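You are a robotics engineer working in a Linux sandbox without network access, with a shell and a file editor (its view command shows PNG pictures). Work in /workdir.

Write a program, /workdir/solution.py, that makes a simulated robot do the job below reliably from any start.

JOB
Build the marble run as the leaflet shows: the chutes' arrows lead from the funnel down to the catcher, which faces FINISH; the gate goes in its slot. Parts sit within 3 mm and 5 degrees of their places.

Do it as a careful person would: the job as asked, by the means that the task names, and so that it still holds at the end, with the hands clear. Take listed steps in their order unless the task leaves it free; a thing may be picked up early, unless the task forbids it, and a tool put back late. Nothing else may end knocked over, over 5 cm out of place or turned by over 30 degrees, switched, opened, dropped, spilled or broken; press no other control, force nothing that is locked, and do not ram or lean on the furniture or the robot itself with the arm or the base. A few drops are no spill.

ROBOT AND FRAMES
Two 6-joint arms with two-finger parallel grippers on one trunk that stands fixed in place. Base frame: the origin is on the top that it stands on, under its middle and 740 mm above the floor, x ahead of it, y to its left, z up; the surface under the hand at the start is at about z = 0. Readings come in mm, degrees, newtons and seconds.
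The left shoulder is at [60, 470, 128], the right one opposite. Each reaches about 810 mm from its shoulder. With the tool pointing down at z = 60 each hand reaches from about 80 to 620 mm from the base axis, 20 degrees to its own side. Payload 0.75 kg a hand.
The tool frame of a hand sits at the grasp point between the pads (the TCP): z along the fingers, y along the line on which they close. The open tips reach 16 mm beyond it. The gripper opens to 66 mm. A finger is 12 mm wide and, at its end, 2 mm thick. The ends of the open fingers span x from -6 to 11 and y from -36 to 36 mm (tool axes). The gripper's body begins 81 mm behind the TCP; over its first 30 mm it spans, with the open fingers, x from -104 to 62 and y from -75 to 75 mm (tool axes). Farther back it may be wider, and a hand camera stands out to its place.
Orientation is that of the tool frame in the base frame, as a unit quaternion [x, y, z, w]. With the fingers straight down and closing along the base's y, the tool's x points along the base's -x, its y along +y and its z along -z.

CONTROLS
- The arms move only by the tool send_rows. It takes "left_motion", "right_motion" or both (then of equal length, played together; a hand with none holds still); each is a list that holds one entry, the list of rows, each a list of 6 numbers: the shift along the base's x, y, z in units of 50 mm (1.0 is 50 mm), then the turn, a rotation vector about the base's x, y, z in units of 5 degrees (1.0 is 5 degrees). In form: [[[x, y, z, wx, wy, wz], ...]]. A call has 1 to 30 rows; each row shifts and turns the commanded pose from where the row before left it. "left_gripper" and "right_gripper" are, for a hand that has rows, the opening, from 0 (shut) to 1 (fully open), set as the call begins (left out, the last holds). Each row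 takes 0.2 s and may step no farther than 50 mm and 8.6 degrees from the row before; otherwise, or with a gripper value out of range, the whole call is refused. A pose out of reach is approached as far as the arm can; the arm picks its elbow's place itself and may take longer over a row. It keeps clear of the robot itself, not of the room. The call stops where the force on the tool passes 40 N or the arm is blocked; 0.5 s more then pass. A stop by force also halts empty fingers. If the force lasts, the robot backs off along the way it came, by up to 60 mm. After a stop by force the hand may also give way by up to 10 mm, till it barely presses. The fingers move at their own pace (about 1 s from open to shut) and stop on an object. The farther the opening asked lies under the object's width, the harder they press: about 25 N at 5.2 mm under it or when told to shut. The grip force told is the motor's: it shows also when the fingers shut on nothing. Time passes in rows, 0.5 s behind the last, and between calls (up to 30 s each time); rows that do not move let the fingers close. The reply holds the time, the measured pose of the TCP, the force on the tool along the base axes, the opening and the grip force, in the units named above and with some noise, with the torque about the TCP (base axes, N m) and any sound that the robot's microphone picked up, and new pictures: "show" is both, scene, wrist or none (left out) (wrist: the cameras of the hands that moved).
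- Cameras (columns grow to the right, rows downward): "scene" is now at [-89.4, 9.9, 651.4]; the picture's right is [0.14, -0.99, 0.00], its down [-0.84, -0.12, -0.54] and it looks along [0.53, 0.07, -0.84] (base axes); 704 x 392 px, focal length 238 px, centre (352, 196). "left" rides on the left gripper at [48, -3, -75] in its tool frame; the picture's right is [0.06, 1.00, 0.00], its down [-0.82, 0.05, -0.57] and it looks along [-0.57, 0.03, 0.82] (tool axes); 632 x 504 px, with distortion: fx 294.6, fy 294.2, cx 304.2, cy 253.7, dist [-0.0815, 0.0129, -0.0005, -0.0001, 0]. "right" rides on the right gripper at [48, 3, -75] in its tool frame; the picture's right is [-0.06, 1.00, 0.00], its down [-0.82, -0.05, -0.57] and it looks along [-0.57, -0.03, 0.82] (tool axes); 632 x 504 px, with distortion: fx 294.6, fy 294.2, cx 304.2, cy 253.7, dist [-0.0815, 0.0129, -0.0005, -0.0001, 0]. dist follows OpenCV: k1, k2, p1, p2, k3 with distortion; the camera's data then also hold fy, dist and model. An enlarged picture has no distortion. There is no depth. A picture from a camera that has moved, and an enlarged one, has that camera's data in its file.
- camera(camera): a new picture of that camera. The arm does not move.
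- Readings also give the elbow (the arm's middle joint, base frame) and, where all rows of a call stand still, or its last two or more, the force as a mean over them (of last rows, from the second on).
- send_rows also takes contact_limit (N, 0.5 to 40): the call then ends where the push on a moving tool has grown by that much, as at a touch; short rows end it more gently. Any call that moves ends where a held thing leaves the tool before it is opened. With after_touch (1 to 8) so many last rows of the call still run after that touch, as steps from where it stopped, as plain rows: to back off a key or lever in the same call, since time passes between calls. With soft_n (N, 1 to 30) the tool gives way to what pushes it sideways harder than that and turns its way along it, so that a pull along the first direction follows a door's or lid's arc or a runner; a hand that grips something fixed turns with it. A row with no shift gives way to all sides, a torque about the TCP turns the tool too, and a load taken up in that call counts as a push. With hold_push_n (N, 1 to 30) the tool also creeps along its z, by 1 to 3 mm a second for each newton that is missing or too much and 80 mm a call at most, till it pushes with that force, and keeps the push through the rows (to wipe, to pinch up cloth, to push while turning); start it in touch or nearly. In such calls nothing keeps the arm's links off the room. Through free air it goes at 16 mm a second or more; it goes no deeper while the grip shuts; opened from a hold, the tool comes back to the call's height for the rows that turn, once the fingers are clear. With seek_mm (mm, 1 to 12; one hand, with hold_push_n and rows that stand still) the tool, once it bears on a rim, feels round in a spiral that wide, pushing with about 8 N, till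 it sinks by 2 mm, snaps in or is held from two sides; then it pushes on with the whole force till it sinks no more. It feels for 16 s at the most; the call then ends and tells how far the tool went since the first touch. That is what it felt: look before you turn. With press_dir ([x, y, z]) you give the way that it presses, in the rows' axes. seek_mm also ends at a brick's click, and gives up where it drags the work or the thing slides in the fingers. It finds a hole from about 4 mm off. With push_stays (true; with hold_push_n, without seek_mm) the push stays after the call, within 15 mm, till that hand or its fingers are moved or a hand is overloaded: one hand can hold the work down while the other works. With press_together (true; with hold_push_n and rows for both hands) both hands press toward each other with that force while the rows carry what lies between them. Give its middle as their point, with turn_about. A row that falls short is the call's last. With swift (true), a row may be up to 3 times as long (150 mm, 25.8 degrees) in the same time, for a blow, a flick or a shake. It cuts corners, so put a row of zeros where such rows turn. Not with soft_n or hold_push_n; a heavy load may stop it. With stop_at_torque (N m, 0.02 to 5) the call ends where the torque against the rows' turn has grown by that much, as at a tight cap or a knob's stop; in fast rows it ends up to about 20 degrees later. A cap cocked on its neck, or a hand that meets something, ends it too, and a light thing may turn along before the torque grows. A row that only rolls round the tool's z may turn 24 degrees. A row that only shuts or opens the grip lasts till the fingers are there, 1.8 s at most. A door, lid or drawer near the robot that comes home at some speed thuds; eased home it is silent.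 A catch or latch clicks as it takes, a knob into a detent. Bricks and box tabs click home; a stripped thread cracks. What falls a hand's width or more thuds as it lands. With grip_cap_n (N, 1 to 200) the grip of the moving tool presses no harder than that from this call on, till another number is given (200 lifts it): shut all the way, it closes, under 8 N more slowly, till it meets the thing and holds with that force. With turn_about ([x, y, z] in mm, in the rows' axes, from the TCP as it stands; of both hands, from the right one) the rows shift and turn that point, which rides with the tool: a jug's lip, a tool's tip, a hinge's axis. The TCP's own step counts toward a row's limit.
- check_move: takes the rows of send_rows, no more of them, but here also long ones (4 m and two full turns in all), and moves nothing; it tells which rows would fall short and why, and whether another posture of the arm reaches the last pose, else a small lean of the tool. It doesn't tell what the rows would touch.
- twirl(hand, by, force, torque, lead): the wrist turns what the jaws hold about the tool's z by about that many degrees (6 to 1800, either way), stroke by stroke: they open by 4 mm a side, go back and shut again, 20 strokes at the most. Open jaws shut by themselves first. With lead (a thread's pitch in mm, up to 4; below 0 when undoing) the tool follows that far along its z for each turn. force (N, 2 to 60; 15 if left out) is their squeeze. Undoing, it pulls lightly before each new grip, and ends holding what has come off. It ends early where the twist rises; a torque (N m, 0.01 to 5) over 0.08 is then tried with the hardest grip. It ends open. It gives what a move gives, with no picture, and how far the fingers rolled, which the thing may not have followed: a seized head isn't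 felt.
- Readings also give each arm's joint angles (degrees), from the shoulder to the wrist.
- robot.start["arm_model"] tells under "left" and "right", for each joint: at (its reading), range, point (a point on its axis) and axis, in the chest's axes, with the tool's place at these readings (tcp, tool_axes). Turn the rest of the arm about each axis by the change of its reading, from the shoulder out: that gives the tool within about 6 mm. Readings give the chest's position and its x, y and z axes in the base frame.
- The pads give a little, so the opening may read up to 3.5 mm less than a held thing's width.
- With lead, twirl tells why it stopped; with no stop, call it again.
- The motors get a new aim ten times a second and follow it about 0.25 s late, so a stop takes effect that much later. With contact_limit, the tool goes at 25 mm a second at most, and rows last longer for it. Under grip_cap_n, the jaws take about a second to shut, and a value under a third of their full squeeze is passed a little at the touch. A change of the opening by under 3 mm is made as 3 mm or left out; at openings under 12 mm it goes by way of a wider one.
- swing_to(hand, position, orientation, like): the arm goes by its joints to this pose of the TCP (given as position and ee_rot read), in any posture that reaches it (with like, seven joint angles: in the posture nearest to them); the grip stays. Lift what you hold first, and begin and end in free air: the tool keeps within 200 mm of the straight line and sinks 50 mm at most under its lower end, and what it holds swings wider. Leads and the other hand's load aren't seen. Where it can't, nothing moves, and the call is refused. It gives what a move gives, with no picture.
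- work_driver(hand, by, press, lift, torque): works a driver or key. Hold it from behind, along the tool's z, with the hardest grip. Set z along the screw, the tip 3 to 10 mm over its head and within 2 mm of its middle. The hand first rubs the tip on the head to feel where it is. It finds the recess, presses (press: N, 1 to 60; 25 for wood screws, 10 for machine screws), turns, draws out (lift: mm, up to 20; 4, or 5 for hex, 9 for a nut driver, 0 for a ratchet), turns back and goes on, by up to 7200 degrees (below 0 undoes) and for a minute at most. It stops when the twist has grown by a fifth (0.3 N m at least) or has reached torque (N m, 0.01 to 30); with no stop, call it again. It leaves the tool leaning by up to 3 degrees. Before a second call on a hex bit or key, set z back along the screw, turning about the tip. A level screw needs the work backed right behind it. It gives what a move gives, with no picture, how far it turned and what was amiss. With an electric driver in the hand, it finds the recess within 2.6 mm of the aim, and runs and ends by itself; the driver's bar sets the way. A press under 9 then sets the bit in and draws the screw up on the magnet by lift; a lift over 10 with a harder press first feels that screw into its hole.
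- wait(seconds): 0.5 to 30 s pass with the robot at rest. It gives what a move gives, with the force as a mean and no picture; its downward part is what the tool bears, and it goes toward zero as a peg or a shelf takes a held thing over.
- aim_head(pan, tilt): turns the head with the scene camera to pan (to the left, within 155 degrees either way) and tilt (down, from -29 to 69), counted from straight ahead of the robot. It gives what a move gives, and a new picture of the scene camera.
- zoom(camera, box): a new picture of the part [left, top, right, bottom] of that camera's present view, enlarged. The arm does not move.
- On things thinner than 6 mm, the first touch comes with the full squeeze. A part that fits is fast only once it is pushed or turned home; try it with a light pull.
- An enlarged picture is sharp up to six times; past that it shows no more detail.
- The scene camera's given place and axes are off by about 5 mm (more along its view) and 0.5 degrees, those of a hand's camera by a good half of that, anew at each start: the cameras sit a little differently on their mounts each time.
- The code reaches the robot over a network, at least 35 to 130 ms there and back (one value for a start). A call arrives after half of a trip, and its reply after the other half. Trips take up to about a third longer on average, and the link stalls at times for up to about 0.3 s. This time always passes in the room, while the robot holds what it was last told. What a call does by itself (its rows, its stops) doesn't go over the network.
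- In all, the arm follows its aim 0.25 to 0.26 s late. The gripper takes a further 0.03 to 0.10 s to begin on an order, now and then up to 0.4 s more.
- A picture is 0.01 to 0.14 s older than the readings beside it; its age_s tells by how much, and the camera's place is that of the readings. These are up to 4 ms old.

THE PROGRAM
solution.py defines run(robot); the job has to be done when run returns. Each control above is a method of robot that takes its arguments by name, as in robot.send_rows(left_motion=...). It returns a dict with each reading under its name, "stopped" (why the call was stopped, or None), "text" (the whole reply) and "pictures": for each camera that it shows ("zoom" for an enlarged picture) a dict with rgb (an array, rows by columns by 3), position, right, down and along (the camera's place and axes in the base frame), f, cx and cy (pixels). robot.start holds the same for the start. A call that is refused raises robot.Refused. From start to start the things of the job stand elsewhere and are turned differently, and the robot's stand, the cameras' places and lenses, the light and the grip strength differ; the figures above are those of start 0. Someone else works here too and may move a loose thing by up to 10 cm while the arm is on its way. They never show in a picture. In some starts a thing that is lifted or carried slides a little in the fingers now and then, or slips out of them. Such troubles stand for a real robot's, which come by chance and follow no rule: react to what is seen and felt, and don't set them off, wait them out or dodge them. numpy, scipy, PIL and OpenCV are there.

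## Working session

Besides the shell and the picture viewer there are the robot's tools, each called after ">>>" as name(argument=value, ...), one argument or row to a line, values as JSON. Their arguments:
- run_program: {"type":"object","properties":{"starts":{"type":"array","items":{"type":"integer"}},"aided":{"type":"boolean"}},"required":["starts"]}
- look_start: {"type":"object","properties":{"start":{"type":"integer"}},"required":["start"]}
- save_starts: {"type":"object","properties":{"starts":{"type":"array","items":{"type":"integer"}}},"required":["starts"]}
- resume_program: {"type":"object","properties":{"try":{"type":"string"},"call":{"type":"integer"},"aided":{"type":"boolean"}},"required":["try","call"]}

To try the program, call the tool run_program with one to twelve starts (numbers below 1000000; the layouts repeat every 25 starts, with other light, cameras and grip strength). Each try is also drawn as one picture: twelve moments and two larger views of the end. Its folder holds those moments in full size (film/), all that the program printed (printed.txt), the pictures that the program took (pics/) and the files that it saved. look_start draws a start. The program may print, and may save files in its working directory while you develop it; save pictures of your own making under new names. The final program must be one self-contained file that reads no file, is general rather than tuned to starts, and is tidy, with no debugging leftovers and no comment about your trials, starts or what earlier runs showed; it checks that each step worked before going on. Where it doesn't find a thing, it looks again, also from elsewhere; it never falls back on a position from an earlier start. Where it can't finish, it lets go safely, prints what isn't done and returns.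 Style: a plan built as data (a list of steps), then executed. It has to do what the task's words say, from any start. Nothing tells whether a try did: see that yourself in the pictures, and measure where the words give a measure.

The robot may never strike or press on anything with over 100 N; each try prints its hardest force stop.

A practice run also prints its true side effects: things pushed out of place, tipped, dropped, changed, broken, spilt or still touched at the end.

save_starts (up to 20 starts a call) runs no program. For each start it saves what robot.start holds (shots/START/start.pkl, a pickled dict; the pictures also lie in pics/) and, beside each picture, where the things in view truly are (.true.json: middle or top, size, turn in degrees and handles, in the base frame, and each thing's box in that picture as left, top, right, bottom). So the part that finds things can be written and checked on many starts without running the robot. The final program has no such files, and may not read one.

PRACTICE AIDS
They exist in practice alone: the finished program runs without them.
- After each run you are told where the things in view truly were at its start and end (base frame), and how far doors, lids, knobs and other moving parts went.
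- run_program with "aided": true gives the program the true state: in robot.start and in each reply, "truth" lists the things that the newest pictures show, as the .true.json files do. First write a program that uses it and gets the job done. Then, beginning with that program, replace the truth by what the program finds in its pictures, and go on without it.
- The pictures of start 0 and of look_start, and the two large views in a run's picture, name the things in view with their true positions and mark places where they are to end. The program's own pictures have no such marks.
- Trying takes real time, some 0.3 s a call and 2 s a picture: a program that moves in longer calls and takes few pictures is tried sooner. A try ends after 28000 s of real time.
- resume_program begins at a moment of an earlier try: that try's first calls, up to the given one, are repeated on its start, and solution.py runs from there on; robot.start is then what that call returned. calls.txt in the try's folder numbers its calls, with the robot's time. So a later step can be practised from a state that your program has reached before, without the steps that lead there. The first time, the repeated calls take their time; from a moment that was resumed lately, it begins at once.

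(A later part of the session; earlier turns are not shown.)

```bash
cd /workdir; cat src/a_geom.py src/b_shapes.py
```

```text
import copy
import itertools
from dataclasses import dataclass
from functools import cache

import cv2
import numpy as np
from scipy.optimize import least_squares
from scipy.spatial import ConvexHull
from scipy.spatial.transform import Rotation

# ---------------------------------------------------------------- poses (4 x 4 matrices, mm and degrees)

UP = np.array([0.0, 0.0, 1.0])


def rot(axis, deg):
    c, s = np.cos(np.radians(deg)), np.sin(np.radians(deg))
    i, j = {"x": (1, 2), "y": (2, 0), "z": (0, 1)}[axis]
    R = np.eye(3)
    R[i, i], R[i, j], R[j, i], R[j, j] = c, -s, s, c
    return R


def pose(p=(0, 0, 0), R=np.eye(3)):
    T = np.eye(4)
    T[:3, :3], T[:3, 3] = R, p
    return T


def inv(T):
    return pose(-T[:3, :3].T @ T[:3, 3], T[:3, :3].T)


def moved(T, P):
    return np.asarray(P, float) @ T[:3, :3].T + T[:3, 3]


def placed(T, balls):
    return np.c_[moved(T, balls[:, :3]), balls[:, 3]]


def twist(v):
    return pose(v[:3], Rotation.from_rotvec(np.radians(v[3:])).as_matrix())


def untwist(T):
    return np.r_[T[:3, 3], np.degrees(Rotation.from_matrix(T[:3, :3]).as_rotvec())]


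def shifted(T, d):
    return pose(T[:3, 3] + d, T[:3, :3])


def difference(A, B):
    """Shift and turn, in the outer frame, that take pose B to pose A."""
    return untwist(pose(A[:3, 3] - B[:3, 3], A[:3, :3] @ B[:3, :3].T))


def stepped(T, d):
    return pose(T[:3, 3] + d[:3], twist(d)[:3, :3] @ T[:3, :3])


def heading(v):
    return np.degrees(np.arctan2(v[1], v[0]))


def angle(a, b):
    return np.degrees(np.arccos(np.clip(a @ b / np.linalg.norm(a) / np.linalg.norm(b), -1, 1)))


def pointing(p, yaw, lean=0.0):
    """Tool pose with the fingers down, swung by lean towards yaw; the camera is on the side away from yaw."""
    return pose(p, rot("z", yaw) @ rot("y", 180 - lean))


# ---------------------------------------------------------------- arm kinematics

UPPER_ARM, FOREARM, HAND, KINK = 305.94, 300.0, 200.0, 11.31
JOINT_LOW = np.array([-170.0, -100, 6, -170, 12, -171])
JOINT_HIGH = np.array([170.0, 66, 174, 170, 122, 171])


def chain(shoulder, q):
    """Elbow, wrist and tool pose at joint angles q."""
    waist = rot("z", q[0])
    elbow = shoulder + waist @ rot("y", q[1] + KINK)[:, 2] * UPPER_ARM
    fore = waist @ rot("y", q[1] + q[2])
    wrist = elbow + fore[:, 2] * FOREARM
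    R = fore @ rot("z", q[3]) @ rot("y", q[4]) @ rot("z", q[5])
    return elbow, wrist, pose(wrist + R[:, 2] * HAND, R)


def solve_joints(shoulder, T):
    """Joint angles (elbow up, wrist bent down) for tool pose T, or None where the arm is too short."""
    w = T[:3, 3] - T[:3, 2] * HAND - shoulder
    d = np.linalg.norm(w)
    if not 40 < d < UPPER_ARM + FOREARM - 0.5:
        return None
    at_shoulder = np.degrees(np.arccos((UPPER_ARM**2 + d * d - FOREARM**2) / (2 * UPPER_ARM * d)))
    at_elbow = np.degrees(np.arccos((UPPER_ARM**2 + FOREARM**2 - d * d) / (2 * UPPER_ARM * FOREARM)))
    q = [heading(w), angle(w, UP) - at_shoulder - KINK, 180 - at_elbow + KINK]
    M = (rot("z", q[0]) @ rot("y", q[1] + q[2])).T @ T[:3, :3]
    return np.array(q + [heading(M[:, 2]), angle(M[:, 2], UP), heading((-M[2, 0], M[2, 1]))])


# ---------------------------------------------------------------- shapes

class Shape:
    """A rigid thing: points along its sharp edges, its round walls, and convex pieces that make up its bulk."""

    def __init__(self):
        self.edges, self.walls, self.pieces = np.zeros((0, 6)), [], []

    @staticmethod
    def along(a, b, step=2.03):
        a, b = np.array(a, float), np.array(b, float)
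        n = max(2, int(np.linalg.norm(b - a) / step))
        return np.c_[a + np.outer((np.arange(n) + 0.5) / n, b - a), np.tile((b - a) / np.linalg.norm(b - a), (n, 1))]

    def line(self, *corners, step=2.03):
        self.edges = np.vstack([self.edges] + [self.along(a, b, step) for a, b in zip(corners, corners[1:])])

    def ring(self, centre, radius, first=0, last=360):
        a = np.radians(np.linspace(first, last, int((last - first) * radius / 115), endpoint=False))
        out = np.c_[np.cos(a), np.sin(a), 0 * a]
        self.edges = np.vstack([self.edges, np.c_[centre + radius * out, np.cross(UP, out)]])

    def piece(self, corners):
        V = np.array(corners, float)
        planes = np.unique(np.round(ConvexHull(V).equations, 4), axis=0)
        self.pieces.append((planes, V, V.mean(0), np.linalg.norm(V - V.mean(0), axis=1).max()))

    def box(self, low, high):
        self.piece(list(itertools.product(*zip(low, high))))

    def round(self, xy, z0, r0, z1, r1, wall=True):
        a = np.arange(24) * np.pi / 12
        out = np.c_[np.cos(a), np.sin(a), 0 * a]
        self.piece(np.vstack([(*xy, z0) + r0 * out, (*xy, z1) + r1 * out]))
        if wall:
            self.walls.append((np.array([*xy, z0]), r0, np.array([*xy, z1]), r1))

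    def include(self, other, T):
        self.edges = np.vstack([self.edges, np.c_[moved(T, other.edges[:, :3]), other.edges[:, 3:] @ T[:3, :3].T]])
        self.walls += [(moved(T, a), ra, moved(T, b), rb) for a, ra, b, rb in other.walls]
        for planes, V, centre, radius in other.pieces:
            self.pieces.append((planes @ inv(T), moved(T, V), moved(T, centre), radius))

    def all_edges(self, eye):
        edges = [self.edges]
        for a, ra, b, rb in self.walls:
            length = np.linalg.norm(b - a)
            axis = (b - a) / length
            height = (eye - a) @ axis
            out = eye - a - height * axis
            cosine = (ra + (rb - ra) * height / length) / (np.linalg.norm(out) + 1e-9)
            if abs(cosine) < 0.98:
                out /= np.linalg.norm(out)
                for side in (-1, 1):
                    u = cosine * out + side * np.sqrt(1 - cosine**2) * np.cross(axis, out)
                    edges.append(self.along(a + ra * u, b + rb * u))
        return np.vstack(edges)

    def visible_edges(self, eye):
        edges = self.all_edges(eye)
        edges = edges[~self.hides(edges[:, :3], eye, -0.25)]
        return edges[:, :3], edges[:, 3:]

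    def hides(self, P, eye, margin):
        """Which of the points P have a piece, grown by margin, between them and the eye."""
        hidden, ray = np.zeros(len(P), bool), eye - P
        for planes, _, centre, radius in self.pieces:
            t = np.clip(((centre - P) * ray).sum(1) / (ray * ray).sum(1), 0, 1)
            near = np.flatnonzero(~hidden & (np.linalg.norm(P + t[:, None] * ray - centre, axis=1) < radius + 1))
            if len(near):
                slope = ray[near] @ planes[:, :3].T + 1e-12
                t = (margin - P[near] @ planes[:, :3].T - planes[:, 3]) / slope
                enter, leave = np.where(slope < 0, t, 0).max(1), np.where(slope > 0, t, 1).min(1)
                hidden[near] = np.maximum(enter, 0) < np.minimum(leave, 1)
        return hidden

    def clearance(self, balls, limit=40.0):
        """The least gap between the pieces and the balls (x, y, z, radius), up to limit."""
        least = limit
        for planes, _, centre, radius in self.pieces:
            near = balls[np.linalg.norm(balls[:, :3] - centre, axis=1) - balls[:, 3] < radius + limit]
            if len(near):
                least = min(least, ((near[:, :3] @ planes[:, :3].T + planes[:, 3]).max(1) - near[:, 3]).min())
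        return least

    def corners(self):
        return np.vstack([V for _, V, _, _ in self.pieces])


SOCKETS = {"A": (-29.6, 65.0), "B": (-29.6, -65.0), "C": (83.0, 0.0)}
PLATE, SOCKET_TOP, SPIGOT, STOREY, SLOT_FLOOR = 21.3, 31.0, 8.0, 32.0, 13.7


def make_board():
    s, w = Shape(), 114.6
    s.box((-w, -w, 0), (w, w, PLATE))
    s.line(*[(x * w, y * w, PLATE) for x, y in ((-1, -1), (1, -1), (1, 1), (-1, 1), (-1, -1))], step=3)
    for xy in SOCKETS.values():
        s.round(xy, PLATE, 22, SOCKET_TOP, 19, wall=False)
        for z, radius in ((PLATE, 22), (SOCKET_TOP, 19), (SOCKET_TOP, 16.3)):
            s.ring((*xy, z), radius)
    return s


def add_cup(s, x, notch=None):
    """A socket on a spigot; notch is the heading in which a trough leaves it."""
    s.round((x, 0), SPIGOT + 0.2, 19, 40, 19)
    s.round((x, 0), 0, 14.6, SPIGOT, 14.6, wall=False)
    for z, radius, gap in ((40, 19, 28), (40, 16.35, 32), (SPIGOT + 0.2, 19, 38)):
        s.ring((x, 0, z), radius, *((0, 360) if notch is None else (notch + gap, notch + 360 - gap)))


def make_column():
    s = Shape()
    add_cup(s, 0)
    return s


def make_catcher():
    s = Shape()
    add_cup(s, 0, notch=0)
    s.box((16, -11, SPIGOT), (53.1, 11, 24.5))
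    for x, y, z in ((53.1, 11, 24.5), (50.4, 8.1, 24.5), (53.1, 11, SPIGOT)):
        s.line((18, y, z), (x, y, z), (x, -y, z), (18, -y, z))
    return s


def make_funnel():
    s = Shape()
    s.round((0, 0), 19.8, 28.4, 32, 28.4)
    s.round((0, 0), SPIGOT, 19, 19.8, 28.4)
    s.round((0, 0), 0, 14.6, SPIGOT, 14.6, wall=False)
    for z, radius in ((32, 28.4), (32, 25.4), (19.8, 28.4), (SPIGOT, 19)):
        s.ring((0, 0, z), radius)
    return s


def make_chute(slotted=False):
    """Runs from its inlet at -x down to its outlet at +x, the way that its arrows point."""
    s = Shape()
    add_cup(s, -65, notch=0)
    add_cup(s, 65, notch=180)

    def rim(x, y, below=0.0):
        return x, y, 26.75 - 0.053 * x - below

    s.piece([p for x in (-49, 49) for y in (-11, 11) for p in (rim(x, y, 12.3), (x, y, SPIGOT))])
    arrow = ((-42, 0), (-42, 1.45), (-21, 1.45), (-21, 3.15), (-11, 0))
    for side in (-1, 1):
        s.piece([p for x in (-49, 49) for y in (8, 11) for p in (rim(x, side * y), (x, side * y, SPIGOT))])
        for x0, x1 in ((-44, -9), (9, 44)) if slotted else ((-44, 44),):
            s.line(rim(x0, side * 11), rim(x1, side * 11))
            s.line(rim(x0, side * 8), rim(x1, side * 8))
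            s.line((x0, side * 11, SPIGOT), (x1, side * 11, SPIGOT))
        s.line(*[rim(x, side * y, 12.2) for x, y in arrow], step=1.5)
        if slotted:
            s.piece([p for x in (-7, 7) for y in (11, 13.9) for p in (rim(x, side * y), (x, side * y, SPIGOT))])
            for x, near, far in ((6.9, 11, 13.9), (1.9, 8, 11)):
                s.line(*[rim(a, side * y) for a, y in ((-x, near), (-x, far), (x, far), (x, near))], step=1.1)
    return s


def make_gate():
    """Stands on the tip of its blade, which lies across x."""
    s = Shape()
    low, high = np.array([-6.7, -10.4, 19.3]), np.array([6.7, 10.4, 32.7])
    s.box(low, high)
    for a, b in itertools.combinations(np.array(list(itertools.product(*zip(low, high)))), 2):
        if np.count_nonzero(a - b) == 1:
            s.line(a + 0.08 * (b - a), b + 0.08 * (a - b), step=1.1)
    s.piece([(side * x, edge * y, z) for x, y, z in ((0.5, 8.8, 0), (1.6, 10.3, 1.5), (1.6, 10.3, 19.3))
             for side in (-1, 1) for edge in (-1, 1)])
    for side in (-1, 1):
        s.line((side * 0.5, -8.5, 0), (side * 0.5, 8.5, 0), step=1.6)
        s.line((side * 1.6, -10, 1.5), (side * 1.6, 10, 1.5), step=1.6)
        for edge in (-1, 1):
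            s.line((side * 1.6, edge * 10.3, 2), (side * 1.6, edge * 10.3, 19), step=1.1)
    return s


def make_leaflet():
    """A card that leans back on its stand; the origin is the middle of its foot."""
    s = Shape()
    s.line(*[(x, y, z) for x, y, z in ((0, -210, 2), (0, 210, 2), (134, 210, 265), (134, -210, 265), (0, -210, 2))], step=6)
    s.piece([(x, y, z) for x, z in ((0, 0), (0, 2), (134, 265), (195, 0)) for y in (-210, 210)])
    return s


def make_robot():
    """The trunk and the arms' bases."""
    s = Shape()
    s.round((0, 0), 0, 46, 8, 46)
    s.round((0, 0), 0, 30, 150, 30)
    s.piece([(x + dx, y, z) for x, z in ((0, 110), (-150, 540)) for dx in (-22, 22) for y in (-20, 20)])
    for y in (-470, 470):
        s.round((60, y), 0, 108, 20, 108)
        s.round((60, y), 0, 72, 150, 62)
        s.box((-150, y - 48, 0), (20, y + 48, 75))
    return s


@cache
def make_fingers(gap):
    """The fingers as the hand's camera sees them, in the tool frame."""
    s = Shape()
    for side in (-1, 1):
        def at(x, out, z):
            return x, side * (gap / 2 + out), z

        s.line(at(-1.05, 0, 15.3), at(-24.2, 6.5, -48), step=1.5)
        s.line(at(0, 0, 16.3), at(8, 0, 16.3), step=0.7)
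        s.line(at(9, 2.9, 15.3), at(16.5, 19.1, -22), step=1.5)
        s.piece([at(-0.7, 0, 16.3), at(8.8, 0, 16.3), at(8.8, 2.4, 16.3), at(-28, 7.8, -60), at(22, 7, -60),
                 at(23, 35, -58), at(-28, 35, -60)])
        s.piece([at(x, out, z) for x, z in ((33, -50), (30, -43), (23, -38), (0, -80), (33, -80)) for out in (6, 28)])
    return s


@cache
def hand_balls(gap):
    """The hand as balls (x, y, z, radius) in the tool frame: the fingers first, then the body."""
    fingers = []
    for z in (16.3, 10, 3, -5, -13, -22, -34, -48, -64):
        back, front, out = (np.interp(z, (-64, -48, -22, 16.3), v)
                            for v in ((-29, -24, -15, -1), (33, 31, 17, 9), (35, 30, 19, 2.5)))
        fingers += [(x, side * (gap / 2 + y), z, 0) for x in (back, (back + front) / 2, front)
                    for y in (0, out) for side in (-1, 1)]
    body = [(x, y, -98, 20) for x in (-16, 16) for y in (-58, -29, 0, 29, 58)]
    body += [(53, 0, -83, 17), (-52, 0, -112, 24), (-82, 0, -106, 28), (0, 0, -140, 38), (0, 0, -195, 48)]
    return np.array(fingers), np.array(body, float)
```

```bash
cd /workdir; cat src/c_vision.py
```

```text
# ---------------------------------------------------------------- pictures and model fitting

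HUES = {"red": (350, 17), "yellow": (42, 64), "green": (115, 160), "teal": (162, 198), "blue": (212, 248),
        "purple": (252, 295)}
WOOD = np.array([200.0, 166.0, 122.0])


class View:
    """A picture with its camera; T is the camera's pose in the world, gain the white balance."""

    def __init__(self, picture, gain=np.ones(3)):
        self.rgb, self.gain = np.asarray(picture["rgb"]), gain
        u, _, vt = np.linalg.svd(np.array([picture[k] for k in ("right", "down", "along")]).T)
        self.told = self.T = pose(picture["position"], u @ vt)
        self.f = np.array([picture["f"], picture.get("fy", picture["f"])])
        self.centre = np.array([picture["cx"], picture["cy"]]) - 0.5
        self.dist = np.array(picture.get("dist", np.zeros(5)), float)
        self.blockers, self.cache = [], {}

    @property
    def size(self):
        return np.array(self.rgb.shape[1::-1])

    @property
    def image(self):
        if "image" not in self.cache:
            self.cache["image"] = cv2.GaussianBlur(16 * np.sqrt(self.rgb.astype(np.float32) + 8), (0, 0), 0.7)
        return self.cache["image"]

    def around(self, p, radius):
        """The part of the picture that shows a ball of that radius at p."""
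        uv = self.pixels(p + radius * np.array(list(itertools.product((-1, 1), repeat=3))))
        low = np.clip(uv.min(0), 0, self.size - 16).astype(int)
        high = np.clip(uv.max(0), low + 16, self.size).astype(int)
        part = copy.copy(self)
        part.rgb, part.centre, part.cache = self.rgb[low[1]:high[1], low[0]:high[0]], self.centre - low, {}
        return part

    def balance(self):
        """Set the white balance by the wooden top."""
        rgb = self.rgb[::4, ::4].reshape(-1, 3).astype(float) + 1
        r, g, b = rgb.T
        wood = (r > 70) & (r < 250) & (g < 0.96 * r) & (g > 0.68 * r) & (b < 0.9 * g) & (b > 0.5 * g)
        if wood.mean() > 0.05:
            gain = WOOD / WOOD[1] / np.median(rgb[wood] / g[wood, None], axis=0)
            self.gain, self.cache = gain, {}

    def pixels(self, P):
        x, y, z = moved(inv(self.T), P).T
        x, y = x / np.maximum(z, 1), y / np.maximum(z, 1)
        k1, k2, p1, p2, k3 = self.dist
        r = np.minimum(x * x + y * y, 3)
        g = 1 + r * (k1 + r * (k2 + r * k3))
        uv = np.c_[x * g + 2 * p1 * x * y + p2 * (r + 2 * x * x), y * g + p1 * (r + 2 * y * y) + 2 * p2 * x * y]
        return np.clip(uv * self.f + self.centre, -9999, 9999)

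    def on_level(self, uv, z):
        """Where the rays through pixels uv meet the level z."""
        xy = ((np.reshape(uv, (-1, 1, 2)) - self.centre) / self.f).astype(float)
        rays = np.c_[cv2.undistortPoints(xy, np.eye(3), self.dist)[:, 0], np.ones(len(xy))] @ self.T[:3, :3].T
        return self.T[:3, 3] + rays * (z - self.T[2, 3]) / np.minimum(rays[:, 2:], -1e-3)

    def scale(self, p):
        """Pixels per mm at point p."""
        return self.f[0] / max(moved(inv(self.T), p)[2], 1)

    def sees(self, P, blockers=()):
        uv = self.pixels(P)
        seen = (uv > 3).all(1) & (uv < self.size - 4).all(1)
        for shape, T in [*self.blockers, *blockers]:
            seen[seen] = ~shape.hides(moved(inv(T), P[seen]), moved(inv(T), self.T[:3, 3]), 1.0)
        return seen

    def mask(self, colour):
        if "hsv" not in self.cache:
            balanced = cv2.GaussianBlur(self.rgb, (0, 0), 0.8) * self.gain
            self.cache["hsv"] = cv2.cvtColor(balanced.astype(np.float32), cv2.COLOR_RGB2HSV).transpose(2, 0, 1)
        hue, saturation, value = self.cache["hsv"]
        if colour == "white":
            return (saturation < 0.2) & (value > 85)
        if colour == "grey":
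            return (saturation < 0.45) & (value < 170) & ~self.mask("wood")
        if colour == "wood":
            return (hue > 17) & (hue < 44) & (saturation > 0.22) & (saturation < 0.66) & (value > 45)
        low, high = HUES[colour]
        least = {"red": 0.55, "yellow": 0.56, "blue": 0.5}.get(colour, 0.35)
        return ((hue - low) % 360 < (high - low) % 360) & (saturation > least) & (value > 25)

    def silhouette(self, shape, T, within=np.inf):
        """The pixels of the shape's pieces whose middles are within that distance of the camera."""
        inside = np.zeros(self.rgb.shape[:2], np.uint8)
        for _, corners, centre, _ in shape.pieces:
            if np.linalg.norm(moved(T, centre) - self.T[:3, 3]) < within:
                cv2.fillConvexPoly(inside, cv2.convexHull(np.rint(self.pixels(moved(T, corners))).astype(np.int32)), 1)
        return inside

    def distance_to(self, colour):
        if colour not in self.cache:
            self.cache[colour] = cv2.distanceTransform((~self.mask(colour)).astype(np.uint8), cv2.DIST_L2, 3)
        return self.cache[colour]

    def edge_distances(self):
        """For eight directions, each pixel's distance to the nearest edge that runs that way."""
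        if "edges" not in self.cache:
            image = cv2.GaussianBlur(self.image, (0, 0), 0.7)
            gx, gy = cv2.Sobel(image, -1, 1, 0), cv2.Sobel(image, -1, 0, 1)
            strongest = (gx * gx + gy * gy).argmax(2)[..., None]
            gx, gy = (np.take_along_axis(g, strongest, 2)[..., 0] for g in (gx, gy))
            edges = cv2.Canny((4 * gx).astype(np.int16), (4 * gy).astype(np.int16), 45, 90, L2gradient=True) > 0
            way = np.arctan2(gy, gx) * 8 / np.pi
            self.cache["edges"] = np.array([
                cv2.distanceTransform((~(edges & (abs((way - k + 4) % 8 - 4) < 1.1))).astype(np.uint8), cv2.DIST_L2, 3)
                for k in range(8)])
        return self.cache["edges"]

    def nearest_edges(self, uv, normals, reach):
        """Offset along the normals to the likeliest edge, and its strength."""
        s = np.arange(-reach - 1, reach + 1.25, 0.5)
        profile = 0
        for aside in (-1.5, 0, 1.5):
            at = ((uv + aside * normals[:, ::-1] * [1, -1])[:, None] + s[:, None] * normals[:, None]).astype(np.float32)
            profile = profile + cv2.remap(self.image, at[..., 0], at[..., 1], cv2.INTER_CUBIC,
                                          borderMode=cv2.BORDER_REPLICATE) / 3
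        slope, s = np.linalg.norm(profile[:, 2:] - profile[:, :-2], axis=2), s[2:-2]
        before, here, after = slope[:, :-2], slope[:, 1:-1], slope[:, 2:]
        merit = np.where((here >= before) & (here > after), np.sqrt(here) * np.exp(-(s / reach) ** 2), 0)
        best = np.arange(len(uv)), merit.argmax(1)
        bend = np.minimum(before[best] - 2 * here[best] + after[best], -1e-6)
        offset = s[best[1]] + np.clip(0.25 * (before[best] - after[best]) / bend, -0.5, 0.5)
        return offset, here[best] * (merit[best] > 0)


@dataclass
class Fit:
    T: np.ndarray
    match: float = 0.0
    count: int = 0
    information: np.ndarray = None


def outline(view, shape, T, blockers=()):
    """The edge points of a shape at pose T that the camera sees, with their directions, in the shape's frame."""
    P, D = shape.visible_edges(moved(inv(T), view.T[:3, 3]))
    seen = view.sees(moved(T, P), blockers)
    return P[seen], D[seen]


def linearised(view, T, P, D):
    """Pixels and edge normals of the points, and how the pixels change with a small move of the shape."""
    uv = view.pixels(moved(T, P))
    along = view.pixels(moved(T, P + 0.2 * D)) - uv
    normals = along[:, ::-1] * [-1, 1] / (np.linalg.norm(along, axis=1, keepdims=True) + 1e-9)
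    steps = [view.pixels(moved(T, P + 0.01 * e)) for e in np.eye(3)]
    steps += [view.pixels(moved(T, P + np.radians(0.01) * np.cross(e, P))) for e in np.eye(3)]
    return uv, normals, (np.stack(steps, 2) - uv[..., None]) / 0.01


def refine(view, shape, T, guess, spread, blockers=(), reaches=(4, 3, 2, 2)):
    """Pull the shape's edges onto the picture's; the pose is held to guess within spread."""
    prior = 1 / np.square(spread)
    for turn, reach in enumerate(reaches):
        if turn % 2 == 0:
            P, D = outline(view, shape, T, blockers)
        if len(P) < 12:
            return Fit(T)
        uv, normals, J = linearised(view, T, P, D)
        J = np.einsum("nij,ni->nj", J, normals)
        offset, strength = view.nearest_edges(uv, normals, reach)
        away, step = untwist(inv(guess) @ T), np.zeros(6)
        for tolerance in np.geomspace(0.7 * reach, 0.8, 5):
            weight = 0.5 * np.clip((strength - 1.5) / 5, 0, 1) / (1 + ((offset - J @ step) / tolerance) ** 2) ** 2
            information = (J.T * weight) @ J
            step = np.linalg.solve(information + np.diag(prior), (J.T * weight) @ offset - prior * away)
        T = T @ twist(step)
    matched = np.clip(strength - 1.5, 0, 1) * np.exp(-((offset - J @ step) / 1.1) ** 4)
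    return Fit(T, matched.mean(), len(P), information)


def sparse_outline(view, T, P, D, count):
    """Some of the outline's points: them, their pixels, their edge directions (0 to 7) and their pixels' motion."""
    chosen = np.linspace(0, len(P) - 1, min(len(P), count)).astype(int)
    uv, normals, J = linearised(view, T, P[chosen], D[chosen])
    return P[chosen], uv, np.round(np.arctan2(normals[:, 1], normals[:, 0]) * 8 / np.pi).astype(int) % 8, J


def merits(view, uv, ways, tolerance, colour):
    """How near each of several outlines runs to edges of the right direction and to the colour."""
    u, v = np.clip(np.rint(uv), 0, view.size - 1).astype(int).transpose(2, 0, 1)
    merit = np.maximum(1 - view.edge_distances()[ways, v, u] / tolerance, 0)
    if colour:
        merit = (merit + 0.4) / 1.4 * np.maximum(1 - view.distance_to(colour)[v, u] / (2 * tolerance + 4), 0.1)
    return np.where(((uv >= 0) & (uv < view.size)).all(2), merit, 0.3).mean(1)


def likeliest(view, shape, T, spread, blockers=(), colour=None, keep=3, tries=1500):
    """Of many poses within spread of T, those whose outline lies best on edges."""
    P, D = outline(view, shape, T, blockers)
    if len(P) < 12:
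        return []
    _, uv, ways, J = sparse_outline(view, T, P, D, 140)
    J, spread, rng = J.reshape(-1, 6).T, np.array(spread, float), np.random.default_rng(0)
    tolerance = np.clip(0.35 * np.sqrt(np.mean(np.square(J.T * spread)) * 6), 2.5, 16)
    X = np.vstack([np.zeros(6), rng.normal(size=(tries, 6)) * spread])
    for shrink in (0.4, 0.2, 0.1, 0.05, None):
        merit = merits(view, uv + (X @ J).reshape(len(X), -1, 2), ways, tolerance, colour)
        order, best = np.argsort(0.002 * np.square(X / spread).sum(1) - merit)[:200], []
        while len(order) and len(best) < (8 if shrink else keep):
            best.append(order[0])
            order = order[np.sqrt(np.square((X[order] - X[order[0]]) @ J).mean(1)) > 0.5 * tolerance]
        if shrink:
            X = np.vstack([X[best], np.repeat(X[best], 70, 0) + rng.normal(size=(70 * len(best), 6)) * spread * shrink])
            tolerance = max(0.65 * tolerance, 2.5)
    return [T @ twist(X[k]) for k in best]


def locate(view, shape, guess, spread, blockers=(), colour=None):
    """The best fit of a shape that lies within about spread (in its own frame) of guess."""
    starts = [guess] + likeliest(view, shape, guess, spread, blockers, colour)
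    fits = [refine(view, shape, T, guess, spread, blockers) for T in starts]
    most = max(max(fit.count for fit in fits), 1)
    return max(fits, key=lambda fit: fit.match * (fit.count / most) ** 0.5)


def search(view, shape, seeds, turns, colour, step, keep):
    """Try the shape, posed by each of turns, at each of the seed points: the best poses that differ."""
    seeds = np.unique(np.c_[np.round(seeds[:, :2] / step) * step, seeds[:, 2]], axis=0)
    if not len(seeds):
        return []
    width = 0.2 * np.linalg.norm(seeds.mean(0) - view.T[:3, 3])
    cells, found = np.floor((seeds - seeds.min(0)) / [width, width, 1]), []
    radius = np.linalg.norm(moved(turns[0], shape.corners()), axis=1).max()
    for cell in np.unique(cells, axis=0):
        here = seeds[(cells == cell).all(1)]
        middle = here.mean(0)
        local = view.around(middle, radius + abs(here - middle).max())
        for turn in turns:
            T = shifted(turn, middle)
            P, _, ways, _ = sparse_outline(local, T, *shape.visible_edges(moved(inv(T), view.T[:3, 3])), 90)
            uv = local.pixels((moved(turn, P) + here[:, None]).reshape(-1, 3)).reshape(len(here), -1, 2)
            merit = merits(local, uv, ways, max(1.3 * step * view.scale(middle), 3), colour)
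            for _ in range(keep if len(turns) == 1 else 1):
                best = here[merit.argmax()]
                found.append((merit.max(), shifted(turn, best)))
                merit[np.linalg.norm(here - best, axis=1) < radius] = 0
    poses = []
    for merit, T in sorted(found, key=lambda f: -f[0]):
        if len(poses) < keep and merit > 0.25 and all(np.linalg.norm(difference(T, other)) > 16 for other in poses):
            poses.append(T)
    return poses
```

```bash
cd /workdir; cat src/d_bench.py
```

```text
# ---------------------------------------------------------------- the parts and the bench

@dataclass(eq=False)
class Grip:
    """The tool's pose in the part's frame, the part's width there, and how far the grip is from the plainest one.

    A grip that is not firm serves only to turn a part over.
    """
    T: np.ndarray
    width: float
    oddness: float = 0.0
    firm: bool = True

    @property
    def opening(self):
        return min(self.width + 14, 66)

    def squared(self, hold):
        """A part's pose in the tool frame, less the shifts and turns that the pads leave no room for."""
        return twist(untwist(hold @ self.T) * [1, 0, 1, 0, 1, 0]) @ inv(self.T)


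@dataclass(eq=False)
class Kind:
    """A sort of part: rests are the ways it can lie, the usual one first; twins are turns that leave it the same."""
    name: str
    shape: Shape
    colour: str
    rests: list
    twins: list
    grips: list

    def __post_init__(self):
        self.grips = [grip for grip in self.grips
                      if self.shape.clearance(placed(grip.T, np.vstack(hand_balls(grip.opening)))) > 2]
        corners = self.shape.corners()
        self.middle = (corners.min(0) + corners.max(0)) / 2
        self.radius = np.linalg.norm(corners - self.middle, axis=1).max()
        self.balls = np.c_[corners[::3], np.zeros(len(corners[::3]))]
        self.feet = corners[corners[:, 2] < 0.1]

    def lying(self, rest, yaw, place):
        """Its pose at rest with its middle over a place on a level surface."""
        T = pose(R=rot("z", yaw) @ rest) @ pose(-self.middle)
        return shifted(T, place - UP * moved(T, self.shape.corners())[:, 2].min())

    def yaws(self, rest, step):
        alike = len(self.twins) if abs(rest[2, 2]) > 0.99 else 1
        return np.arange(0, 360 / alike, step if alike <= 2 else 360)


def grips(point, width, yaws, leans, depth=6.0, plainest=0.0, oddness=0.0, firm=True, roll=0.0):
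    """Grips on a point of the part, which comes to lie depth beyond the TCP; a roll of 90 closes along its z."""
    return [Grip(pose(point, rot("x", roll)) @ pointing((0, 0, 0), yaw, lean) @ pose((-3.5, 0, -depth)), width,
                 oddness + ((lean - plainest) / 30) ** 2 * firm, firm) for yaw in yaws for lean in leans]


def both_ways(*angles):
    return [sign * a for a in angles for sign in (1, -1)]


def make_kinds():
    upright, over = np.eye(3), rot("y", 180)
    same, round_about = [np.eye(4)], [pose(R=rot("z", yaw)) for yaw in range(0, 360, 15)]
    leans, from_below = [0, *both_ways(10, 20, 30, 40, 50)], both_ways(130, 135, 140)

    def on_a_side(roll=0.0):
        return [rot("x", side * 90) @ rot("z", -side * roll) for side in (1, -1)]

    def lengthwise(x, trough):
        """Grips on the cup or the spigot at x; the trough leaves the cup towards the sign of trough."""
        return (grips((x - 0.9 * trough, 0, 33), 36.2, (90, -90), [0, *both_ways(20, 40, 45, 50)], oddness=8, firm=False)
                + grips((x, 0, 2), 29.2, (90, -90), from_below, depth=13, oddness=8, firm=False))

    kinds = [
        Kind("funnel", make_funnel(), "yellow", [upright, rot("y", 55), rot("y", 88), over], round_about,
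             grips((0, 0, 25), 56.8, [0], leans) + grips((0, 0, 25), 56.8, [0], from_below, depth=9, firm=False)),
        Kind("catcher", make_catcher(), "teal", [upright, *on_a_side(8.6), over], same,
             grips((33, 0, 16.5), 22, (0, 180), leans) + lengthwise(0, 1)
             + grips((0, 0, 24), 38, (0, 180, *both_ways(35, 145)), leans[:7], oddness=1, firm=False)),
        Kind("column", make_column(), "white", [upright, rot("y", 90), over], round_about,
             grips((0, 0, 24), 38, [0], leans + [-60]) + grips((0, 0, 24), 38, [0], from_below, firm=False)),
        Kind("gate", make_gate(), "yellow", [rot("y", 90), rot("x", 90), over], [np.eye(4), pose(R=rot("z", 180))],
             [grip for yaw, width in ((0, 21), (90, 14))
              for grip in grips((0, 0, 26), width, [yaw], (-50, -55, -60, -65, -70), depth=13.5, plainest=-62, oddness=yaw / 45)
              + grips((0, 0, 26), width, [yaw], both_ways(75, 90, 105, 135), depth=13.5, firm=False)]
             + grips((0, 0, 16.5), 33, (0, 180), range(0, 180, 15), depth=12.5, oddness=4, firm=False, roll=90))]
    for colour in ("blue", "red", "purple", "green"):
        slotted = colour == "green"
        kinds.append(Kind(colour + " chute", make_chute(slotted), colour, [upright, *on_a_side(), over], same,
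                          grips((0, 0, 16.5), 27.8 if slotted else 22, (0, 180), leans) + lengthwise(65, -1)))
    return {kind.name: kind for kind in kinds}


@dataclass(eq=False)
class Part:
    kind: Kind
    T: np.ndarray
    seated: bool = False

    @property
    def middle(self):
        return moved(self.T, self.kind.middle)

    def apart_from(self, others):
        return all(np.linalg.norm(self.middle - other.middle) > 22 for other in others if other.kind is self.kind)


def level(T):
    return pose((*T[:2, 3], 0), rot("z", heading(T[:, 0])))


def loosely(T, across, up, tilt, turn):
    """A spread given along the world's axes, in the frame of a thing at pose T."""
    R = np.square(T[:3, :3].T)
    return np.sqrt(np.r_[R @ np.square([across, across, up]), R @ np.square([tilt, tilt, turn])])


def grown(mask, pixels):
    return cv2.dilate(mask.astype(np.uint8), np.ones((2 * int(pixels) + 1,) * 2, np.uint8))


def pixels_of(mask, stride):
    return stride * np.argwhere(mask[::stride, ::stride])[:, ::-1]


def likeness(view, kind, fit, blockers, expected):
    """How sure a fit is, from 0 to 1: edges where they belong, and the colour inside.

    A part that is not expected there needs more of the colour inside, and none just outside.
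    """
    if fit.count < 25:
        return 0.0
    distance = np.linalg.norm(moved(fit.T, kind.middle) - view.T[:3, 3])
    free = np.ones(view.rgb.shape[:2], bool)
    for shape, T in [*view.blockers, *blockers]:
        free &= view.silhouette(shape, T, distance) == 0
    inside, mask = view.silhouette(kind.shape, fit.T), view.mask(kind.colour)
    outside = (grown(inside, 5 * view.scale(fit.T[:3, 3]) + 1) > grown(inside, 1)) & free
    inside = (inside > 0) & free
    fill, spill = (mask & inside).sum() / (inside.sum() + 1), (mask & outside).sum() / (outside.sum() + 1)
    enough = (0.2 if kind.colour == "white" else 0.6) / (3 if expected else 1)
    return fit.match * min(fill / enough, 1) * (1 if expected else 1 - 0.6 * spill)


def sight(view, kind, guesses, blockers=()):
    """The best fit of a part near one of the guesses (pose, spread), with its likeness as the match."""
    best = Fit(None)
    for T, spread in guesses:
        local = view.around(moved(T, kind.middle), kind.radius + 3 * max(spread[:3]) + 6)
        fit = locate(local, kind.shape, T, np.array(spread), blockers, kind.colour)
        fit.match = likeness(local, kind, fit, blockers, expected=True)
        if best.T is None or fit.match > best.match + 0.02:
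            best = fit
        if best.match > 0.8:
            break
    return best


class Bench:
    """What stands where. The world frame is the base frame, set level on the top by the sight of the board."""

    def __init__(self, kinds):
        self.kinds, self.parts, self.clutter = kinds, [], Shape()
        self.board_shape, self.leaflet_shape, self.robot_shape = make_board(), make_leaflet(), make_robot()
        self.board = self.leaflet = self.view = self.top = None
        self.base, self.wall, self.vacated = np.eye(4), np.inf, []

    def fixtures(self):
        return [(self.robot_shape, self.base)] + [(self.leaflet_shape, self.leaflet)] * (self.leaflet is not None)

    def loose(self, name=None):
        return [part for part in self.parts if not part.seated and name in (None, part.kind.name)]

    def structure(self, parts=None):
        """Those parts, or else the board with all that is built on it, in the board's frame."""
        shape = Shape()
        if not parts:
            shape.include(self.board_shape, np.eye(4))
        for part in parts or [part for part in self.parts if part.seated]:
            shape.include(part.kind.shape, inv(self.board) @ part.T)
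        return shape

    def others(self, *without):
        return [(part.kind.shape, part.T) for part in self.parts if part not in without]

    def obstacles(self, without=None):
        shape = Shape()
        for other, T in self.fixtures() + [(self.board_shape, self.board)] + self.others(without):
            shape.include(other, T)
        shape.box((min(self.wall, 900), -1500, 0), (1500, 1500, 1000))
        return shape

    def forget(self, part):
        """Note that a part is no longer where it was."""
        self.parts.remove(part)
        self.vacated.append(part)

    def over_board(self, P, margin=0.0):
        return abs(moved(inv(self.board), P)[..., :2]).max(-1) < 114.6 + margin

    def on_top(self, P):
        return (P[:, :2] @ self.top[:, :2].T + self.top[:, 2]).max(1) < 0

    def find_board(self, view):
        """Find the board, and put the view's camera right by it."""
        grey = cv2.erode(view.mask("grey").astype(np.uint8), np.ones((61, 61), np.uint8))
        seeds = view.on_level(pixels_of(grey, 6), PLATE) - PLATE * UP
        seeds = seeds[(seeds[:, 0] > 100) & (seeds[:, 0] < 560) & (abs(seeds[:, 1]) < 350)]
        built = self.board is not None
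        shape = self.structure() if built else self.board_shape
        turns = [pose(R=rot("z", yaw)) for yaw in range(0, 360, 6)]
        guesses = [self.board] * built + search(view, self.board_shape, seeds, turns, "grey", 8, 5)
        fits = [locate(view.around(T[:3, 3], 220), shape, T, (6, 6, 5, 0.5, 0.5, 3)) for T in guesses]
        best = max(fits, key=lambda fit: fit.match, default=Fit(None))
        if best.match < 0.55:
            return False
        if not built:
            self.board = level(best.T)
        elif np.linalg.norm(difference(best.T, self.board)) > 12:
            self.move_board(level(best.T))
        view.T = self.board @ inv(best.T) @ view.T
        return True

    def move_board(self, T):
        for part in self.parts:
            if part.seated:
                part.T = T @ inv(self.board) @ part.T
        self.board = T

    def find_surroundings(self, view):
        """Find the top's outline, the wall behind it and the leaflet."""
        wood = cv2.morphologyEx(view.mask("wood").astype(np.uint8), cv2.MORPH_OPEN, np.ones((15, 15), np.uint8))
        P = view.on_level(pixels_of(wood, 8), 0)
        P = P[(abs(P[:, :2]) < 1000).all(1)]
        self.top, self.wall = ConvexHull(P[:, :2]).equations, np.percentile(P[abs(P[:, 1]) < 600, 0], 99.8)
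        seeds = view.on_level(pixels_of(grown(wood, 5) & view.mask("white"), 3), 0)
        seeds = seeds[(seeds[:, 0] > self.board[0, 3]) & (seeds[:, 0] < self.wall - 60) & (abs(seeds[:, 1]) < 400)]
        turns = [pose(R=rot("z", yaw)) for yaw in range(-30, 31, 3)]
        fits = [locate(view, self.leaflet_shape, T, (6, 6, 2, 0.3, 1, 2))
                for T in search(view, self.leaflet_shape, seeds, turns, None, 8, 3)]
        best = max(fits, key=lambda fit: fit.match, default=Fit(None))
        if best.match > 0.45:
            self.leaflet = level(best.T)

    def guesses(self, view, kind, rest, count, known):
        """Poses in which parts that lie that way, on the top or on the board, may be in the view."""
        scale = view.scale(view.on_level(view.centre, 0)[0])
        mask = cv2.morphologyEx(view.mask(kind.colour).astype(np.uint8), cv2.MORPH_OPEN, np.ones((2, 2), np.uint8))
        uv = pixels_of(grown(mask, scale * (10 if kind.colour == "white" else 2)), max(int(2 * scale), 1))
        if not len(uv):
            return []
        turns = [kind.lying(rest, yaw, np.zeros(3)) for yaw in kind.yaws(rest, 8 if kind.radius > 50 else 15)]
        lift = moved(turns[0], kind.middle)
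        on_table, on_plate = (view.on_level(uv, z + lift[2]) for z in (0, PLATE))
        seeds = np.vstack([on_table[~self.over_board(on_table)], on_plate[self.over_board(on_plate)]])
        seeds = seeds[self.on_top(seeds)]
        return search(view, kind.shape, seeds[view.sees(seeds, known)] - lift, turns, kind.colour,
                      4 if kind.radius > 25 else 2.5, 4 + 2 * count)

    def find(self, view, kind, count, hints=(), doubted=()):
        """Add up to count parts of a kind from the view; hints are poses to try too, doubted are places to pass over."""
        found = []
        for rests in (kind.rests[:1], kind.rests[1:]):
            if len(found) < count:
                known = self.fixtures() + self.others()
                guesses = [(T, loosely(T, 3, 1.5, 0.7, 5)) for rest in rests
                           for T in self.guesses(view, kind, rest, count, known)]
                guesses += [(T, np.array([6, 6, 5, 8, 8, 8])) for T in hints]
                scored = []
                for T, spread in guesses:
                    local = view.around(moved(T, kind.middle), kind.radius + 25)
                    fit = locate(local, kind.shape, T, spread, known, kind.colour)
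                    scored.append((likeness(local, kind, fit, known, expected=False), Part(kind, fit.T)))
                for score, part in sorted(scored, key=lambda s: -s[0]):
                    if score > 0.65 and len(found) < count and part.apart_from([*self.parts, *doubted]):
                        found.append(part)
                        self.parts.append(part)
        return found

    def find_clutter(self, view):
        """Whatever else lies about, as low prisms."""
        odd = ~view.mask("wood")
        for shape, T in self.others():
            odd &= grown(view.silhouette(shape, T), 4) == 0
        odd = cv2.morphologyEx(odd.astype(np.uint8), cv2.MORPH_OPEN, np.ones((9, 9), np.uint8))
        self.clutter = Shape()
        for contour in cv2.findContours(odd, cv2.RETR_LIST, cv2.CHAIN_APPROX_NONE)[0]:
            P = view.on_level(contour[::4, 0], 5)
            if len(P) > 8 and 10 < np.ptp(P[:, :2], axis=0).max() < 110 and self.on_top(P).all():
                self.clutter.piece(np.vstack([P - 5 * UP, P + 11 * UP]))

    def unseen_places(self):
        """Places on the top that something hides from the scene camera."""
        P = np.array(list(itertools.product(range(-140, 700, 40), range(-720, 721, 40), [4.0])))
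        P[self.over_board(P), 2] += PLATE
        P = P[self.on_top(P)]
        u, v = np.clip(np.rint(self.view.pixels(P)), 0, self.view.size - 1).astype(int).T
        hidden = ~self.view.mask("wood")[v, u] | ~self.view.sees(P)
        return P[hidden]
```

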